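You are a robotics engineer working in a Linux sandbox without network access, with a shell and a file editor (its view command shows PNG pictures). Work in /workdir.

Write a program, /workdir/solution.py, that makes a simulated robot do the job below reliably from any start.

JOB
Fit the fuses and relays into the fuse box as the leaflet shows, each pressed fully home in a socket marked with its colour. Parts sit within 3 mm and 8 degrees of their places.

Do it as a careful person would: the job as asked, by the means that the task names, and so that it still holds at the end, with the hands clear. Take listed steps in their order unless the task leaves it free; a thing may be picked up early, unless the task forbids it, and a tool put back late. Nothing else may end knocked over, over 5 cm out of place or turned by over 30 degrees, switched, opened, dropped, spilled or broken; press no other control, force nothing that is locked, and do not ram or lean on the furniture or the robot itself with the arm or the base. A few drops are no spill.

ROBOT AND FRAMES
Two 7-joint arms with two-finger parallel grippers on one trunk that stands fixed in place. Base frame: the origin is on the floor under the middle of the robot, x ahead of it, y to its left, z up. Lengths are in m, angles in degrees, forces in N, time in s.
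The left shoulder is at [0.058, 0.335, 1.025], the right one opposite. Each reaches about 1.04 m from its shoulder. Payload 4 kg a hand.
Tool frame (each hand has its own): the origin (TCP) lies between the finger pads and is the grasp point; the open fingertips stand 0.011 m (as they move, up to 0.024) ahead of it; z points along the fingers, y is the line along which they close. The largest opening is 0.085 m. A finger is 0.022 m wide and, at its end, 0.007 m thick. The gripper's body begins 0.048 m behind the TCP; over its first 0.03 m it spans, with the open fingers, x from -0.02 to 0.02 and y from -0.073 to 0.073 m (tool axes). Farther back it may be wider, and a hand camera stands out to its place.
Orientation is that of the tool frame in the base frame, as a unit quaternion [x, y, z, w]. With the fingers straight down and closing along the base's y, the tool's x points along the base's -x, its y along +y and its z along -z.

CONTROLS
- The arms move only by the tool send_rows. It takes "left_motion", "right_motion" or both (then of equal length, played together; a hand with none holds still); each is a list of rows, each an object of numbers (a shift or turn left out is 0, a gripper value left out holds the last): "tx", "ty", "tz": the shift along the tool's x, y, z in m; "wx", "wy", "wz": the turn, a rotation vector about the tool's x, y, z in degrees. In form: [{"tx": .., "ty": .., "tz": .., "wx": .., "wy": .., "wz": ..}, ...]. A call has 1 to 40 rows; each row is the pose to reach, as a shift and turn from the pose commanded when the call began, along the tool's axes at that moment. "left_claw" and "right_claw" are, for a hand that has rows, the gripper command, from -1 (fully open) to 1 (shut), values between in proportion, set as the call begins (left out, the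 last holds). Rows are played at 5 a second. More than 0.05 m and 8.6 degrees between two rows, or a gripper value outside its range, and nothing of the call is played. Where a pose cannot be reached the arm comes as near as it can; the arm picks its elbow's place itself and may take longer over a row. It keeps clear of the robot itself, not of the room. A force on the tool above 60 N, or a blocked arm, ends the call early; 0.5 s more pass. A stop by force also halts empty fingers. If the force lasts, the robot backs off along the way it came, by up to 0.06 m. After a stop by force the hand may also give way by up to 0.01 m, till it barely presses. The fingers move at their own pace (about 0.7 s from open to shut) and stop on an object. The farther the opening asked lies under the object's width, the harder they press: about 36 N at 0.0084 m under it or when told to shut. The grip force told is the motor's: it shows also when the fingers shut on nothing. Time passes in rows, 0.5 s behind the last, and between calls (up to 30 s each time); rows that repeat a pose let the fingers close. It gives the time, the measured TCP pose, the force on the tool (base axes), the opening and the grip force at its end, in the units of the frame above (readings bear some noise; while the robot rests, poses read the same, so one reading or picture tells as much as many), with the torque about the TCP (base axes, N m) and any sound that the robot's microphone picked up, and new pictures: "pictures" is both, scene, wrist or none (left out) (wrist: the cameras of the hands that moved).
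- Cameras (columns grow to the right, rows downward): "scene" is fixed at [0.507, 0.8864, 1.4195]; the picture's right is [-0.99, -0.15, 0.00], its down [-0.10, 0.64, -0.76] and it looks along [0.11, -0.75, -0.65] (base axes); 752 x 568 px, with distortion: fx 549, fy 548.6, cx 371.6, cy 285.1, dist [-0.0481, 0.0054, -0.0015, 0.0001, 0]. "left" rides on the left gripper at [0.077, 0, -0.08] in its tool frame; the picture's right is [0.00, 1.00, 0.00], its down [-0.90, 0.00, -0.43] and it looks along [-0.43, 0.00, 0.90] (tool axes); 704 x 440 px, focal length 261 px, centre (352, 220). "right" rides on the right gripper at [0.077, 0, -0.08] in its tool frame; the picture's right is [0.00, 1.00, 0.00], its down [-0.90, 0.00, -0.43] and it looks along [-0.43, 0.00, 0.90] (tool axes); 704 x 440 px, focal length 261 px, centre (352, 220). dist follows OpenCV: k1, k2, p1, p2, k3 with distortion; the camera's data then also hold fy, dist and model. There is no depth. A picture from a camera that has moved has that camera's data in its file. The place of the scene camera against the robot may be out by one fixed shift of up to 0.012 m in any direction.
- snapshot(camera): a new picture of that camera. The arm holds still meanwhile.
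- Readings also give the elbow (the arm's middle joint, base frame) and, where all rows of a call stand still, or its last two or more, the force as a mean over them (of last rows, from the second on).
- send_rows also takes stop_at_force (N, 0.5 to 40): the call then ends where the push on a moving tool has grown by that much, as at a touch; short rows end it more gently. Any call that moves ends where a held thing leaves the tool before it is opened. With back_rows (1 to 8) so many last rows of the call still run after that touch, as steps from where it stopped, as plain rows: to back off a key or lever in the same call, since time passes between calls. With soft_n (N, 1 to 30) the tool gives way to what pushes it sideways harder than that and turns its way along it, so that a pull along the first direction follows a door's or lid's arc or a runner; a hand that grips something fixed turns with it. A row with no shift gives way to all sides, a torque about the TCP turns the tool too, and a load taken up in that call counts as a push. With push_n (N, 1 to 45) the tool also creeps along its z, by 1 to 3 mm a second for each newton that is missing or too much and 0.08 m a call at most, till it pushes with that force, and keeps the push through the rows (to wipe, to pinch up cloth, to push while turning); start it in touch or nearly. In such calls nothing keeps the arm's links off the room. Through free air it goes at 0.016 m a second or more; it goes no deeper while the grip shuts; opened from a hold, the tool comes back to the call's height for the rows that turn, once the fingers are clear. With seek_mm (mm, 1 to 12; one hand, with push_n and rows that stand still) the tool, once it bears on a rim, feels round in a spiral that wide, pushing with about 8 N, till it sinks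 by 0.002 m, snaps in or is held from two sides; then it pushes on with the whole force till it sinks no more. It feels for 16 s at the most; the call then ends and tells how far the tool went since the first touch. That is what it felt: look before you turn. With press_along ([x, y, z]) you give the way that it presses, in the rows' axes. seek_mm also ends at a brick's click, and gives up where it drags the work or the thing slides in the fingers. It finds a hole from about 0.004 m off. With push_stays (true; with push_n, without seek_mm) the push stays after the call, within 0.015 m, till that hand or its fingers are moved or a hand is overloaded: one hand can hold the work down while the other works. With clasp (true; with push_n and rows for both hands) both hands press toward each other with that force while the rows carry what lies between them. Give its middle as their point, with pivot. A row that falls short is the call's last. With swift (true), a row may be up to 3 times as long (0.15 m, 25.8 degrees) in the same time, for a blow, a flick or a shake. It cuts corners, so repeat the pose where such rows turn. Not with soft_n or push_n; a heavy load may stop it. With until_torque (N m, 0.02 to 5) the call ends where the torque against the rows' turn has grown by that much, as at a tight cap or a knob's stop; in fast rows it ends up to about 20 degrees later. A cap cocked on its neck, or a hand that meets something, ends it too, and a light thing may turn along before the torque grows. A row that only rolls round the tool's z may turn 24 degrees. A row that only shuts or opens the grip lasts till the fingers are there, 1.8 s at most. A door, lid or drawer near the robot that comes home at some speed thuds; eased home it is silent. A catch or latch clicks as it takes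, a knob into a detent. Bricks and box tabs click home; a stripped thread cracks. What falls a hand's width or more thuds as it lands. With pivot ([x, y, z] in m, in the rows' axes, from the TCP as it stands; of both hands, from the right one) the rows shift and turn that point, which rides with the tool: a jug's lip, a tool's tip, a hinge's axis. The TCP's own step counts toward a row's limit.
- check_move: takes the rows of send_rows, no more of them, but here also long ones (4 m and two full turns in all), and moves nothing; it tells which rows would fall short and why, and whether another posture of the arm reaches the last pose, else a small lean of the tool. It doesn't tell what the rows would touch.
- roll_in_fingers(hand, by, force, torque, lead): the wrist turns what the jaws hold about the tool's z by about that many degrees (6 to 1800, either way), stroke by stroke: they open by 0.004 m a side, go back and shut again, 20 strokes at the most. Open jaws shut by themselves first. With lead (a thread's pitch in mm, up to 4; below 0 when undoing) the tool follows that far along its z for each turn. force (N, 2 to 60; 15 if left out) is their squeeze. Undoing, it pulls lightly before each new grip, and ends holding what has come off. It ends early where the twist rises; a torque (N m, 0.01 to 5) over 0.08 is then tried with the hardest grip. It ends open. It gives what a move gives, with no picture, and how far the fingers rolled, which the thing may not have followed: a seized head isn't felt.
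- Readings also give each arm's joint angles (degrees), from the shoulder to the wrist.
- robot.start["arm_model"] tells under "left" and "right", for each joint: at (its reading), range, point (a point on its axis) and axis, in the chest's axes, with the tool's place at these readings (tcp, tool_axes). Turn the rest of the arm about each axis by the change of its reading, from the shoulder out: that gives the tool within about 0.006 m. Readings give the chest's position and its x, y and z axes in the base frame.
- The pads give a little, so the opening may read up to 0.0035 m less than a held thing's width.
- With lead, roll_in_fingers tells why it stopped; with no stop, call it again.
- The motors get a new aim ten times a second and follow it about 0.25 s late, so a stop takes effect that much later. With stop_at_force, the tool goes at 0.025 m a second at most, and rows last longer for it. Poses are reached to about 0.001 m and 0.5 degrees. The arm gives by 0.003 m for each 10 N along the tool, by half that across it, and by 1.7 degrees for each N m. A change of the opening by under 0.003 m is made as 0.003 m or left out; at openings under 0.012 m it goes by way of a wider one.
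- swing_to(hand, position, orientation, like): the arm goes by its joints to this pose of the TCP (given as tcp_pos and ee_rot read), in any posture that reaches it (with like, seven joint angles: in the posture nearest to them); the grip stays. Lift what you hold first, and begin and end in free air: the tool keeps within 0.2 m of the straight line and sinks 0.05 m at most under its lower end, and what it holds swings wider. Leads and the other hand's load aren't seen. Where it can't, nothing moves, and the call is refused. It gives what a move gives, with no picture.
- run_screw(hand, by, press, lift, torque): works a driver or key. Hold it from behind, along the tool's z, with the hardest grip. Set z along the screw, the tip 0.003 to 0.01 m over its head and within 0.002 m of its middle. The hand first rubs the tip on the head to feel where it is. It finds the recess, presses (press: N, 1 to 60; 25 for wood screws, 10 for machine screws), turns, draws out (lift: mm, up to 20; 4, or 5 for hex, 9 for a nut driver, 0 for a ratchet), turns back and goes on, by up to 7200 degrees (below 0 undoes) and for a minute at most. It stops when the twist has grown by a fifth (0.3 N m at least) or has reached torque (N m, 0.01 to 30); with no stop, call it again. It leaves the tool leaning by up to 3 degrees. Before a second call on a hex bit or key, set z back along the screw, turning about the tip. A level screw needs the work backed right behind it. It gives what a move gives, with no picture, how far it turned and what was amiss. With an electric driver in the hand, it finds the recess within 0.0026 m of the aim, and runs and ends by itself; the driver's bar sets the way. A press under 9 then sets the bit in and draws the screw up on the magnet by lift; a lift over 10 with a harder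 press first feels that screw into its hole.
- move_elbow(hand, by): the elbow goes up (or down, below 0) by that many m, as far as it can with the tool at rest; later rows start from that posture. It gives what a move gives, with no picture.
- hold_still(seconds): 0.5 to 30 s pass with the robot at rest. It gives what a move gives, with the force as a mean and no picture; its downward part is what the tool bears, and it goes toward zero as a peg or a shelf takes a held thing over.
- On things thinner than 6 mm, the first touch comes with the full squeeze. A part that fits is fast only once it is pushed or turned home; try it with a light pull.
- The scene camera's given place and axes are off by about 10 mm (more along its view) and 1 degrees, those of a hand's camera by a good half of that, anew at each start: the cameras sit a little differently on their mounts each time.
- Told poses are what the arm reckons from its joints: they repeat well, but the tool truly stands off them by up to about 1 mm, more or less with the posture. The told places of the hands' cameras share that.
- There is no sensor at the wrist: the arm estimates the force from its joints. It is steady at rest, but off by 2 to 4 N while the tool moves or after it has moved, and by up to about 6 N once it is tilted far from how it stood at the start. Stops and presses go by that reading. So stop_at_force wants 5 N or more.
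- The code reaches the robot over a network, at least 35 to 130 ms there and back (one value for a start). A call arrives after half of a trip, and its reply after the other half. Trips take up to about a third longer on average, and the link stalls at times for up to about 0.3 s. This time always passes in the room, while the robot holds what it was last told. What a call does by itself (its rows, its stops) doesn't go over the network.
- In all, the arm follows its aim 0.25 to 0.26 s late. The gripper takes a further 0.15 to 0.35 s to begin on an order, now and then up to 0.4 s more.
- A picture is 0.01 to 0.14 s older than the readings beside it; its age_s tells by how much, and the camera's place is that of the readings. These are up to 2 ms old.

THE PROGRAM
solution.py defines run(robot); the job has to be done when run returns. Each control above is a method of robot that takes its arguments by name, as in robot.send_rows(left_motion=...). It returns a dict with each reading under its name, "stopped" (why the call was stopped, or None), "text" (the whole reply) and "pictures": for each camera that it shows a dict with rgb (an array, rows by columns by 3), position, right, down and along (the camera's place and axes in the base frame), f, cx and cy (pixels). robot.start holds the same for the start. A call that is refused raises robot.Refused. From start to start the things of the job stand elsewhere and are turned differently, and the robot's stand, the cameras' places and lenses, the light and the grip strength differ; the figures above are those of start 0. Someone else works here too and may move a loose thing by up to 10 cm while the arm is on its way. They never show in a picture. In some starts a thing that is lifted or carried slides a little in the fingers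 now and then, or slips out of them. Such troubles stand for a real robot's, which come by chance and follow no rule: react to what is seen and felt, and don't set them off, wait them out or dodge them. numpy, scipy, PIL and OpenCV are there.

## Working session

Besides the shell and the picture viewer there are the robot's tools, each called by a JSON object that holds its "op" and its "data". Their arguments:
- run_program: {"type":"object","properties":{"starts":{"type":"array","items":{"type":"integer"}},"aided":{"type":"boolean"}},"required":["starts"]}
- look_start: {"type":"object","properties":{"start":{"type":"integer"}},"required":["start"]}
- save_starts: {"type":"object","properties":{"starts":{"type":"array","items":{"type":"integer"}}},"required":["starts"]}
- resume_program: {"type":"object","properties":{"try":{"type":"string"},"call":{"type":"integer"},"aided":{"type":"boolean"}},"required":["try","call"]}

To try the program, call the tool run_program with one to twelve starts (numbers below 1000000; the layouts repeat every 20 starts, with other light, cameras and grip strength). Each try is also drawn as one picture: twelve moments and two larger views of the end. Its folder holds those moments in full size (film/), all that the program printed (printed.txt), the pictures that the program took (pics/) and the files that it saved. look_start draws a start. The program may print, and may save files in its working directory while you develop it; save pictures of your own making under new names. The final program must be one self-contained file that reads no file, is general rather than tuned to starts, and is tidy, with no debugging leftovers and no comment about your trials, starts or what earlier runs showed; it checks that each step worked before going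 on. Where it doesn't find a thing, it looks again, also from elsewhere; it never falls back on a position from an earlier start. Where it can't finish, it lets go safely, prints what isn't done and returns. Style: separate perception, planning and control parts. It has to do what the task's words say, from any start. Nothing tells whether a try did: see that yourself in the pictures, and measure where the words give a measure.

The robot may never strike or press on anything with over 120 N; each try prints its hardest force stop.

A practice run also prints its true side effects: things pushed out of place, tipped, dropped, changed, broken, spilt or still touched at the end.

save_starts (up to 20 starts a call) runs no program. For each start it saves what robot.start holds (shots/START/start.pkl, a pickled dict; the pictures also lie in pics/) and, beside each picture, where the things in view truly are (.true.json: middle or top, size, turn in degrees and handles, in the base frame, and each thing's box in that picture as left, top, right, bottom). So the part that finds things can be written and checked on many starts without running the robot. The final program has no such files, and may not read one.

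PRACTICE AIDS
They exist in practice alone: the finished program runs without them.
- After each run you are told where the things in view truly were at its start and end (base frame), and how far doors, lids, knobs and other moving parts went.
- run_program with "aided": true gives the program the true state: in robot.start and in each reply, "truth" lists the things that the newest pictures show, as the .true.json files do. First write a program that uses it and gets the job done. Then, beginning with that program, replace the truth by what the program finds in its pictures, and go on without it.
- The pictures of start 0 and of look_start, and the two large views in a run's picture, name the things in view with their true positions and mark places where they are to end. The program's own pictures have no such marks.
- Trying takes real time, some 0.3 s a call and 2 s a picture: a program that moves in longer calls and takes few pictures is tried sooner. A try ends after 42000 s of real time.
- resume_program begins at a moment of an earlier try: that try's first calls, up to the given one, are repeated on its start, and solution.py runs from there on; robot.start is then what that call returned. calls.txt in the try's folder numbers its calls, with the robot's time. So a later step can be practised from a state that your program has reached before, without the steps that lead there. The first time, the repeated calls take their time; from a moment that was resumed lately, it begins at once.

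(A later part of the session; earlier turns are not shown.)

```bash
cd /workdir && wc -l dev/src/*.py && cat dev/build.py
```

```text
   332 dev/src/a_model.py
   263 dev/src/b_box.py
   486 dev/src/c_parts.py
   271 dev/src/d_kin.py
   304 dev/src/e_plan.py
   263 dev/src/f_arm.py
   466 dev/src/g_job.py
  2385 total
import sys,glob
files=sorted(glob.glob('/workdir/dev/src/*.py'))
src=''.join(open(f).read() for f in files)
open('/workdir/dev/sol.py','w').write(src)
for extra in sys.argv[1:]: src+=open('/workdir/dev/%s.py'%extra).read()
open('/workdir/solution.py','w').write(src)
print(len(src.splitlines()),'lines')
```

```bash
cd /workdir && cat dev/src/a_model.py && cat dev/src/b_box.py
```

```text
"""Fit the fuses and relays into the fuse box, in the leaflet's order.

Each part is found with the hand cameras, taken by its edges with the hand held low, stood on its
blades, aimed at its socket while the other hand's camera watches, and pushed until it snaps home.
A part that cannot be taken that way where it lies is first laid down on a free spot of the tray.

The file has four parts: models, perception, planning and control.
"""
import itertools
from dataclasses import dataclass
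from functools import cached_property, lru_cache

import cv2
import numpy as np
from scipy.ndimage import gaussian_filter
from scipy.optimize import least_squares, linear_sum_assignment
from scipy.spatial.transform import Rotation

# ======================================================================================
# Models: poses, parts, the box on its tray, the gripper
# ======================================================================================

MM = 0.001
UP = np.array([0.0, 0.0, 1.0])
HANDS = {"left": 1, "right": -1}
NO_POINTS = np.empty((0, 3))


def unit(v):
    v = np.asarray(v, float)
    return v / np.maximum(np.linalg.norm(v, axis=-1, keepdims=True), 1e-12)


def turn(rotvec):
    """Rotation matrices of rotation vectors (radians), of any leading shape."""
    rotvec = np.asarray(rotvec, float)
    return Rotation.from_rotvec(rotvec.reshape(-1, 3)).as_matrix().reshape(rotvec.shape[:-1] + (3, 3))


def turn_of(rot):
    """Rotation vectors (radians) of rotation matrices."""
    return Rotation.from_matrix(rot.reshape(-1, 3, 3)).as_rotvec().reshape(rot.shape[:-1])


def unwound(turns):
    """Rotation vectors along a path, carried on past half a turn where they would flip."""
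    turns = turns.copy()
    for last, this in zip(turns, turns[1:]):
        this[:] = min((this, this - 2 * np.pi * unit(this)), key=lambda twin: np.linalg.norm(twin - last))
    return turns


def about(axis, degrees):
    return turn(np.radians(degrees)[..., None] * np.asarray(axis, float))


def pose(rot=np.eye(3), place=(0, 0, 0)):
    """4 x 4 poses from rotations and places, broadcast against each other."""
    rot, place = np.asarray(rot, float), np.asarray(place, float)
    out = np.zeros(np.broadcast_shapes(rot.shape[:-2], place.shape[:-1]) + (4, 4))
    out[..., :3, :3], out[..., :3, 3], out[..., 3, 3] = rot, place, 1
    return out


def inverse(frame):
    rot = np.swapaxes(frame[..., :3, :3], -1, -2)
    return pose(rot, -(rot @ frame[..., :3, 3:])[..., 0])


def apply(frame, points):
    """Points (n x 3) carried by one pose or by each of many."""
    return points @ np.swapaxes(frame[..., :3, :3], -1, -2) + frame[..., None, :3, 3]


def shifted(frame, by):
    return pose(frame[..., :3, :3], frame[..., :3, 3] + by)


def raised(frame, height):
    return shifted(frame, height * UP)


def gap_between(a, b):
    """Distance (m) and angle (degrees) between two poses."""
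    return (np.linalg.norm(a[:3, 3] - b[:3, 3]),
            np.degrees(np.linalg.norm(turn_of(a[:3, :3].T @ b[:3, :3]))))


def tool_axes(heading, tilt, camera_up=True):
    """Tool leaning from straight down by tilt toward heading (degrees), its camera above or below."""
    down = np.diag([1.0, -1.0, -1.0]) if camera_up else np.diag([-1.0, 1.0, -1.0])
    return about(UP, heading) @ about([0, -1, 0], tilt) @ down


@dataclass(frozen=True)
class Block:
    """A cuboid along the axes of its frame."""
    low: tuple
    high: tuple

    @classmethod
    def mm(cls, xs, ys, zs):
        spans = np.sort(np.array([xs, ys, zs], float)) * MM
        return cls(tuple(spans[:, 0]), tuple(spans[:, 1]))

    @property
    def corners(self):
        return np.array(list(itertools.product(*zip(self.low, self.high))))

    def holds(self, points, margin=0.0):
        return ((points > np.subtract(self.low, margin)) & (points < np.add(self.high, margin))).all(-1)


@dataclass
class Taper:
    """A solid between two rectangles, with its corners in the order of a block's."""
    corners: np.ndarray

    @classmethod
    def mm(cls, *ends):
        """Each end: half the width along x, the span along y, and z."""
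        return cls(MM * np.array([[side * ends[k][0], ends[k][1][j], ends[k][2]]
                                  for side in (-1, 1) for j in (0, 1) for k in (0, 1)]))


def skin(solids, step):
    """Points on the surfaces of blocks and tapers, about step apart."""
    clouds = []
    for solid in solids:
        corners = solid.corners.reshape(2, 2, 2, 3)
        counts = [int(np.linalg.norm(np.diff(corners, axis=a), axis=-1).max() / step) + 2 for a in range(3)]
        shares = np.stack(np.meshgrid(*(np.linspace(0, 1, count) for count in counts)), -1).reshape(-1, 3)
        shares = shares[((shares == 0) | (shares == 1)).any(1)]
        clouds.append(np.einsum("ni,nj,nk,ijkc->nc", *np.stack([1 - shares.T, shares.T], -1), corners))
    return np.vstack(clouds)


@dataclass(frozen=True)
class Kind:
    """A sort of part. Its frame: origin in the middle of the body, x toward the blades, y across them."""
    name: str
    body: Block
    blades: tuple
    nubs: tuple
    collar: tuple
    turns: int

    @property
    def half(self):
        return np.array(self.body.high)

    @property
    def tip(self):
        return self.blades[0].high[0]

    @property
    def blade_length(self):
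        return self.tip - self.half[0]

    @property
    def plug(self):
        """The cuboid round all the blades."""
        corners = np.vstack([b.corners for b in self.blades])
        return Block(tuple(corners.min(0)), tuple(corners.max(0)))

    @property
    def symmetries(self):
        return pose(about([1, 0, 0], np.arange(self.turns) * 360.0 / self.turns))

    def twin_near(self, frame, other):
        """Of the poses that look the same as frame, the one turned least against the other pose."""
        return min(frame @ self.symmetries, key=lambda twin: gap_between(twin, other)[1])


def fuse_kind(name, half, tip, blade_span, nub_tip, collar):
    x, y, z = half
    return Kind(name, Block.mm((-x, x), (-y, y), (-z, z)),
                tuple(Block.mm((x, tip), np.multiply(s, blade_span), (-0.4, 0.4)) for s in (1, -1)),
                (Block.mm((x, nub_tip), (-blade_span[0], blade_span[0]), (-0.8, 0.8)),),
                tuple(np.multiply(collar, MM)), 2)


SMALL = fuse_kind("fuse", (6.15, 9.5, 2.5), 12.85, (2.1, 7.4), 11.5, (10.5, 4.4, 7.7))
LARGE = fuse_kind("large fuse", (10.7, 14.1, 4.5), 23.4, (3.7, 11.8), 21.0, (15.4, 5.8, 13.4))
RELAY = Kind("relay", Block.mm((-13.1, 13.1), (-13.9, 13.9), (-13.9, 13.9)),
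             tuple(Block.mm((13.1, 24.6), *spans) for s in (1, -1)
                   for spans in (((-3.2, 3.2), (7.1 * s, 8.3 * s)), ((7.1 * s, 8.3 * s), (-3.2, 3.2)))),
             (), (14.55 * MM, 14.55 * MM, 12.5 * MM), 4)
KINDS = (RELAY, LARGE, SMALL)


@dataclass(eq=False)
class Socket:
    """A socket in the box frame: origin in the middle of the box's top, x away from the robot, z up.

    It is filled once a part stands in it, and done once that part is known to be home.
    """
    kind: Kind
    colour: str
    place: tuple
    label: tuple
    step: int
    filled: bool = False
    done: bool = False

    def __str__(self):
        return f"{self.colour} {self.kind.name} (step {self.step})"

    @property
    def seat(self):
        """Pose of a part that is home."""
        blades_down = np.array([[0, 1, 0], [0, 0, -1], [-1, 0, 0]])
        return pose(blades_down, [*self.place, self.kind.collar[2] + self.kind.half[0]])

    @property
    def collar(self):
        (x, y), (hx, hy, top) = self.place, self.kind.collar
        return Block((x - hx, y - hy, 0.0), (x + hx, y + hy, top))

    @property
    def part_block(self):
        """The body of a part that is home."""
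        corners = apply(self.seat, self.kind.body.corners)
        return Block(tuple(corners.min(0)), tuple(corners.max(0)))

    @property
    def bright_blocks(self):
        """The label, and the fitted part or else the mouth with its contacts."""
        (x, y, hx, hy), collar = self.label, self.collar
        mouth = Block((*collar.low[:2], collar.high[2]), collar.high)
        return [Block((x - hx, y - hy, 0.0), (x + hx, y + hy, 0.0)), self.part_block if self.filled else mouth]


def box_blocks(sockets):
    """What stands on the box."""
    return [socket.collar for socket in sockets] + [socket.part_block for socket in sockets if socket.filled]


def leaflet_sockets():
    """The sockets in the leaflet's order, each with its label (middle and half sizes)."""
    rows = [(RELAY, colour, (53.8, y), (33.0, y, hx, hy), 2)
            for colour, y, hx, hy in (("purple", -90, 3.9, 12.0), ("yellow", -30, 4.85, 10.1),
                                      ("green", 30, 4.3, 9.9), ("grey", 90, 4.7, 12.15))]
    rows += [(LARGE, colour, (x, y), (x - 6.05, y + 15.05 * side, 4.75, 7.77), 3)
             for colour, x, y, side in (("red", 1.9, -56.2, 1), ("orange", -48.1, -56.2, 1),
                                        ("orange", 1.9, -86.2, -1), ("blue", -48.1, -86.2, -1))]
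    for step, x, colours in ((4, -4.3, "yellow tan green red blue"), (5, -50.4, "green yellow tan blue red")):
        for y, colour in zip(-4.15 + 26.07 * np.arange(5), colours.split()):
            rows.append((SMALL, colour, (x, y), (x - 18.1, y, 4.77, 5.53 if colour == "tan" else 7.8), step))
    return [Socket(kind, colour, tuple(np.multiply(place, MM)), tuple(np.multiply(label, MM)), step)
            for kind, colour, place, label, step in rows]


@dataclass(eq=False)
class Part:
    """A loose part: its pose in the box frame, how well it was seen, and its paint."""
    kind: Kind
    frame: np.ndarray
    quality: float
    paint: complex
    colour: str = ""

    def __str__(self):
        return f"{self.colour} {self.kind.name}"

    @property
    def place(self):
        return self.frame[:3, 3]

    @property
    def is_on_box(self):
        return OVER_BOX.holds(self.place)

    def stands_in(self, socket):
        """Whether its blades are in the socket."""
        offset = self.place - socket.seat[:3, 3]
        return (np.hypot(*offset[:2]) < 3 * MM and offset[2] < self.kind.blade_length - MM
                and gap_between(self.kind.twin_near(socket.seat, self.frame), self.frame)[1] < 10)

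    def overlaps(self, other):
        """Whether the two could not both be where they were seen."""
        for a, b in ((self, other), (other, self)):
            core = np.vstack([0.55 * a.kind.body.corners, np.zeros(3)])
            points = apply(inverse(b.frame) @ a.frame, core)
            if b.kind.body.holds(points).any() or b.kind.plug.holds(points, 2 * MM)[-1]:
                return True
        return False


TABLE_Z, FLOOR_Z = -44 * MM, -39 * MM
TRAY = Block.mm((-159, 180.5), (-419, 419), (-44, -39))
RIMS = [Block.mm(xs, ys, (-44, -31)) for xs, ys in (((-159, -155.6), (-419, 419)), ((177, 180.5), (-419, 419)),
                                                    ((-159, 180.5), (415.8, 419)), ((-159, 180.5), (-419, -415.8)))]
RAILS = ([Block.mm((x - 2.7, x + 2.7), (184.6, 364.7), (-39, -30)) for x in (40.3, 31.9, -19.6, -28.1, -79.6, -88.2)]
         + [Block.mm((x - 2.7, x + 2.7), (-385, -180), (-39, z))
            for x, z in ((14.7, -25.8), (-10, -25.8), (-72.4, -24.6), (-82.9, -24.6))])
PLATE = Block.mm((-94, 98), (-140, 140), (-39, -31))
HOUSING = Block.mm((-80, 84), (-121.5, 121.5), (-34, 0))
FITTINGS = ([Block.mm((x - 5, x + 5), (y - 5, y + 5), (-34, -28)) for x in (-53, 57) for y in (-130, 130)]
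            + [Block.mm((82, 97), (y - 12, y + 12), (-34, -7)) for y in (-60, 60)])
OVER_BOX = Block.mm((-84, 88), (-125, 125), (0, 69))
BEHIND_BOX = Block.mm((84, 200), (-165, 165), (-44, 0))
WORK_AREA = Block.mm((-215, 200), (-680, 680), (-100, 100))

FULL_OPENING = 0.0853
CAMERA_IN_TOOL = pose(np.array([[0, 1, 0], [-0.903, 0, -0.4296], [-0.4296, 0, 0.903]]).T, [0.077, 0, -0.08])
HAND_BODY = [Block.mm((-20, 20), (-40, 40), (-95, -55)), Block.mm((-37, 37), (-22, 22), (-230, -92)),
             Block.mm((-24, 24), (-38, 38), (-230, -92)), Block.mm((-53, -30), (-21, 21), (-119, -80)),
             Block.mm((56, 89), (-21, 21), (-113, -80)), Block.mm((37, 73), (-46, 46), (-180, -120)),
             Block.mm((-44, 44), (-44, 44), (-350, -230))]


def fingertip_z(opening):
    """How far the fingertips stand ahead of the TCP; the fingers swing on links."""
    return np.sqrt(0.0575 ** 2 - (0.037 - (FULL_OPENING - opening) / 2) ** 2) - 0.033


def finger_solids(opening):
    """The pads with their backs, and the links that carry them."""
    y, z, shut = opening / 2 / MM, fingertip_z(opening) / MM, 1 - opening / FULL_OPENING
    knee_y, knee_z = 62.1 - 6.7 * shut ** 2, 24 * shut - 87.6
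    pads, links = [], []
    for s in (1, -1):
        def span(inner, outer):
            return s * inner, s * outer
        pads += [Block.mm((-11, 11), span(y, y + 7), (z - 37.5, z)),
                 Block.mm((-7.5, 7.5), span(y + 7, y + 12.5), (z - 42, z - 5))]
        links += [Taper.mm((13.5, span(y + 7, y + 14), z - 37), (13.5, span(y + 7, y + 31), z - 46)),
                  Taper.mm((13.5, span(y + 13, y + 31), z - 46), (13.5, span(knee_y - 7, knee_y + 8), knee_z)),
                  Taper.mm((17, span(y, y + 13), z - 39), (19.5, span(7, 24), -83)),
                  Block.mm((-14, 14), span(25, knee_y + 7), (-94, knee_z + 6))]
    return pads, links


# ======================================================================================
# Perception: pictures, the box, the cameras' mounts
# ======================================================================================

def nudged(frame, by):
    """The frame moved by a shift and a turn (six numbers) along its own axes."""
    return frame @ pose(turn(by[..., 3:]), by[..., :3])


def sample(image, pixels):
    """The image's values at pixel places of any leading shape."""
    flat = np.asarray(pixels, np.float32).reshape(-1, 2)
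    grid = np.pad(flat, ((0, -len(flat) % 512 + 512), (0, 0))).reshape(-1, 512, 2)
    values = cv2.remap(image, grid, None, cv2.INTER_LINEAR, borderMode=cv2.BORDER_REPLICATE)
    return values.reshape((-1,) + image.shape[2:])[:len(flat)].reshape(pixels.shape[:-1] + image.shape[2:])


class View:
    """A hand camera's picture and the camera's pose in the box frame.

    free marks the pixels that the robot does not hide; depth is how far one can see at each.
    """

    def __init__(self, picture, camera):
        self.camera, self.focal = camera, picture["f"]
        self.centre = np.array([picture["cx"], picture["cy"]]) - 0.5
        self.rgb = picture["rgb"]
        self.colour = cv2.GaussianBlur(self.rgb.astype(np.float32), (0, 0), 0.6)
        self.light = self.colour.max(2)
        self.depth = np.full_like(self.light, 2.0)
        self.unhide()

    def unhide(self):
        self.free = np.pad(np.ones(np.subtract(self.light.shape, 6), np.float32), 3)

    @cached_property
    def grain(self):
        """The direction of the colour edges near each pixel, as a vector at twice their angle."""
        dx, dy = (cv2.Sobel(self.colour, cv2.CV_32F, *order, scale=1 / 8) for order in ((1, 0), (0, 1)))
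        doubled = np.stack([(dx * dx - dy * dy).sum(2), 2 * (dx * dy).sum(2)], -1)
        return cv2.GaussianBlur(doubled / ((dx * dx + dy * dy).sum(2)[..., None] + 12 ** 2), (0, 0), 1.2)

    @cached_property
    def white(self):
        """The colour cast, taken from the grey tray."""
        spots = np.array(list(itertools.product(np.linspace(-0.14, 0.16, 16), np.linspace(-0.4, 0.4, 41), [FLOOR_Z])))
        values = sample(self.colour, self.project(spots[self.sees(spots)]))
        values = values[(values.min(1) > 50) & (values.max(1) < 235)]
        return np.median(values / values.mean(1, keepdims=True), 0) if len(values) > 10 else np.ones(3)

    def project(self, points, camera=None):
        """Pixel places of points; those behind the camera land far outside the picture."""
        camera = self.camera if camera is None else camera
        local = (points - camera[:3, 3]) @ camera[:3, :3]
        return local[..., :2] * self.focal / np.maximum(local[..., 2:], 1e-4) + self.centre

    def rays(self, pixels):
        """The ways in which the pixels look, each one unit long along the camera's axis."""
        rays = np.concatenate([(pixels - self.centre) / self.focal, np.ones(np.shape(pixels)[:-1] + (1,))], -1)
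        return rays @ self.camera[:3, :3].T

    def on_level(self, pixels, z):
        """The points at height z that the pixels show."""
        rays = self.rays(pixels)
        return self.camera[:3, 3] + rays * (z - self.camera[2, 3]) / np.minimum(rays[..., 2:], -1e-6)

    def depth_of(self, points):
        return (points - self.camera[:3, 3]) @ self.camera[:3, 2]

    def shows(self, pixels, depths):
        return (sample(self.free, pixels) > 0.99) & (sample(self.depth, pixels) > depths - 2 * MM)

    def sees(self, points):
        return self.shows(self.project(points), self.depth_of(points))

    def block(self, blocks):
        """Notes that nothing can be seen behind the blocks."""
        for block in blocks:
            rows, columns = np.nonzero(self.silhouette([block], margin=1))
            rays = self.rays(np.stack([columns, rows], 1)) + 1e-12
            entries = ((np.array([block.low, block.high])[:, None] - self.camera[:3, 3]) / rays).min(0).max(-1)
            self.depth[rows, columns] = np.minimum(self.depth[rows, columns], entries)

    def silhouette(self, blocks, frame=np.eye(4), margin=0):
        """The pixels that the blocks cover."""
        mask = np.zeros(self.light.shape, np.uint8)
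        for block in blocks:
            corners = apply(frame, block.corners)
            if self.depth_of(corners).min() > 0.002:
                cv2.fillConvexPoly(mask, cv2.convexHull(np.int32(self.project(corners) * 8)), 1, shift=3)
        return cv2.dilate(mask, np.ones((2 * margin + 1,) * 2, np.uint8)) > 0

    def hide(self, blocks, frame, margin):
        self.free[self.silhouette(blocks, frame, margin)] = 0

    def hide_spheres(self, middles, radii):
        for pixel, depth, radius in zip(self.project(middles), self.depth_of(middles), radii):
            if depth > radius:
                size = radius / depth * np.hypot(self.focal, np.linalg.norm(pixel - self.centre))
                cv2.circle(self.free, tuple(int(c) for c in pixel), int(size), 0, -1)


class Outline:
    """Points along straight edges of a model, each with a neighbour along the edge and one toward its dark side."""

    def __init__(self, edges, count):
        start, end, dark = (np.array(column, float) for column in zip(*edges))
        share = np.linspace(0.17, 0.83, count)[:, None, None]
        self.points = (start + share * (end - start)).reshape(-1, 3)
        self.ahead = self.points + 0.1 * MM * np.tile(unit(end - start), (count, 1))
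        self.aside = self.points + 0.1 * MM * np.tile(dark, (count, 1))

    def find(self, view, camera, reach):
        """The edges as seen within reach (pixels) of where the camera pose (model frame) puts them."""
        pixels = view.project(self.points, camera)
        along = unit(view.project(self.ahead, camera) - pixels)
        across = along[:, ::-1] * [-1, 1]
        across *= np.sign(((view.project(self.aside, camera) - pixels) * across).sum(1, keepdims=True))
        steps = np.arange(-reach - 0.75, reach + 0.8, 0.25)
        lines = pixels[:, None] + steps[:, None] * across[:, None]
        profile = np.mean([sample(view.light, lines + side * along[:, None]) for side in (-1, 0, 1)], 0)
        drop, steps = profile[:, :-6] - profile[:, 6:], steps[3:-3]
        offset, strength = peak(drop * np.exp(-0.5 * (steps / reach) ** 2), drop, steps)
        keep = strength > 12
        return Edges(view, self.points[keep], (pixels + offset[:, None] * across)[keep], across[keep])


def peak(ranking, values, steps):
    """Place (between steps) and height of the peak of values that ranks first, along the last axis."""
    index = np.clip(ranking.argmax(-1), 1, len(steps) - 2)
    before, top, after = (np.take_along_axis(values, index[..., None] + k, -1)[..., 0] for k in (-1, 0, 1))
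    between = np.clip(0.5 * (before - after) / np.minimum(before - 2 * top + after, -1e-6), -1, 1)
    return steps[index] + between * (steps[1] - steps[0]), top


@dataclass
class Edges:
    """Model points with the pixel lines on which they were seen."""
    view: View
    points: np.ndarray
    pixels: np.ndarray
    across: np.ndarray

    def misses(self, camera):
        return ((self.view.project(self.points, camera) - self.pixels) * self.across).sum(1)

    def only(self, keep):
        return Edges(self.view, self.points[keep], self.pixels[keep], self.across[keep])


def label_edges(socket):
    x, y, hx, hy = socket.label
    return ([((x + s * hx, y - hy, 0), (x + s * hx, y + hy, 0), (s, 0, 0)) for s in (1, -1)]
            + [((x - hx, y + s * hy, 0), (x + hx, y + s * hy, 0), (0, s, 0)) for s in (1, -1)])


LABELS = Outline([edge for socket in leaflet_sockets() for edge in label_edges(socket)], 4)


def pad_outline(opening):
    """The edges of the finger pads that stand dark against whatever the hand's camera looks at."""
    y, z, x = opening / 2, fingertip_z(opening), 11 * MM
    return Outline([edge for s in (1, -1) for edge in (((x, s * y, z), (-x, s * y, z), (0, s, 0)),
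                                                       ((-x, s * y, z), (-x, s * y, z - 0.03), (1, 0, 0)))], 8)


def in_line_of_sight(eye, points, blocks):
    """Which points no block hides from the eye."""
    low, high = (np.array(side)[:, None] for side in zip(*((b.low, b.high) for b in blocks)))
    ray = points - eye
    ends = np.stack([low - eye, high - eye]) / np.where(np.abs(ray) < 1e-9, 1e-9, ray)
    enter, leave = ends.min(0).max(-1), ends.max(0).min(-1)
    return ~((enter < leave) & (enter < 0.999) & (leave > 0)).any(0)


def search_box(view, heights, yaws):
    """The pose (in the view's frame) at which the pattern of labels matches best, and how well."""
    cell, half = 2 * MM, np.array([0.078, 0.116])
    pattern = np.zeros(np.int32(2 * half / cell * 4), np.float32)
    for socket in leaflet_sockets():
        middle, size = np.split(np.array(socket.label), 2)
        (x0, y0), (x1, y1) = np.int32(np.round((half + [middle - size, middle + size]) / cell * 4))
        pattern[x0:x1, y0:y1] = 1
    pattern = cv2.GaussianBlur(cv2.resize(pattern, None, fx=0.25, fy=0.25, interpolation=cv2.INTER_AREA), (0, 0), 0.8)
    middle = view.on_level(view.centre, 0.0)
    xs, ys = np.arange(-0.25, 0.25, cell), np.arange(-0.36, 0.36, cell)
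    grid = np.stack(np.meshgrid(xs, ys, [0.0], indexing="ij"), -1)[:, :, 0]
    best = (-1.0, None)
    for z, yaw in itertools.product(heights, yaws):
        plane = pose(about(UP, yaw), middle + z * UP)
        flat = sample(view.light, view.project(grid, inverse(plane) @ view.camera))
        flat = flat - cv2.GaussianBlur(flat, (0, 0), 6)
        _, score, _, (j, i) = cv2.minMaxLoc(cv2.matchTemplate(flat, pattern, cv2.TM_CCOEFF_NORMED))
        if score > best[0]:
            best = (score, plane @ pose(place=[*(np.array([xs[i], ys[j]]) + half - cell / 2), 0]))
    return best[1], best[0]


def fit_to_labels(view, blocks, reaches=(4, 2.5, 1.5), trust=2 * MM):
    """Sets the view's camera pose by the labels that it shows. Returns their edges, or None if too few match."""
    guess, move = view.camera, np.zeros(6)
    doubt = np.array([1, 1, 1, 3, 3, 3]) * trust
    shown = view.sees(LABELS.points) & in_line_of_sight(guess[:3, 3], LABELS.points, blocks)
    for reach in reaches:
        edges = LABELS.find(view, nudged(guess, move), reach)
        edges = edges.only(view.sees(edges.points) & in_line_of_sight(guess[:3, 3], edges.points, blocks))
        if len(edges.points) < 25:
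            return None
        move = least_squares(lambda m: np.r_[edges.misses(nudged(guess, m)), 0.5 * m / doubt], move,
                             loss="cauchy", f_scale=reach / 5, x_scale=doubt).x
    close = np.abs(edges.misses(nudged(guess, move))) < 0.7
    if close.sum() < max(25, 0.4 * shown.sum()):
        return None
    view.camera = nudged(guess, move)
    return edges.only(close)


@dataclass
class Sight:
    """Label edges seen from a told tool pose. leverage: how errors of the joints move the tool, along its axes."""
    told: np.ndarray
    leverage: np.ndarray
    edges: Edges


class Calibration:
    """What one arm has learnt from the labels: its camera's mount, its base in the box frame and its joints' errors."""

    DOUBT = np.repeat([0.03, 0.02, 0.03, 0.02, 0.002], [3, 3, 3, 3, 7])

    def __init__(self, base):
        self.guessed_base, self.state, self.spread = base, np.zeros(19), np.diag(self.DOUBT ** 2)

    def frames(self, state=None):
        """The mount and the base."""
        state = self.state if state is None else state
        return nudged(CAMERA_IN_TOOL, state[:6]), nudged(np.eye(4), state[6:12]) @ self.guessed_base

    def tool(self, told, leverage, state=None):
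        state = self.state if state is None else state
        return self.frames(state)[1] @ nudged(told, leverage @ state[12:])

    def allow_for_creep(self, by):
        """The tray is loose, so the box may have slid or turned on the table since it was last seen."""
        self.spread[[6, 7, 11], [6, 7, 11]] += np.square([by, by, 2 * by])

    def learn(self, sights, opening=None):
        """Takes in new sights. With an opening, the pads in the same pictures also pin the mount down."""
        before, prior, pads = self.state, np.linalg.cholesky(np.linalg.inv(self.spread)).T, []

        def misses(state):
            mount, base = self.frames(state)
            pixels = np.concatenate([sight.edges.misses(self.tool(sight.told, sight.leverage, state) @ mount)
                                     for sight in sights] + [2 * edges.misses(mount) for edges in pads])
            return np.r_[0.3 * pixels / (1 + 4 * pixels ** 2) ** 0.25, prior @ (state - before), base[2, :2] / 0.002]

        for reach in (6, 3, 2, None) if opening else (None,):
            fit = least_squares(misses, self.state, x_scale=self.DOUBT)
            self.state, self.spread = fit.x, np.linalg.inv(fit.jac.T @ fit.jac)
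            if reach:
                pads = [pad_outline(opening).find(sight.edges.view, self.frames()[0], reach) for sight in sights]
```

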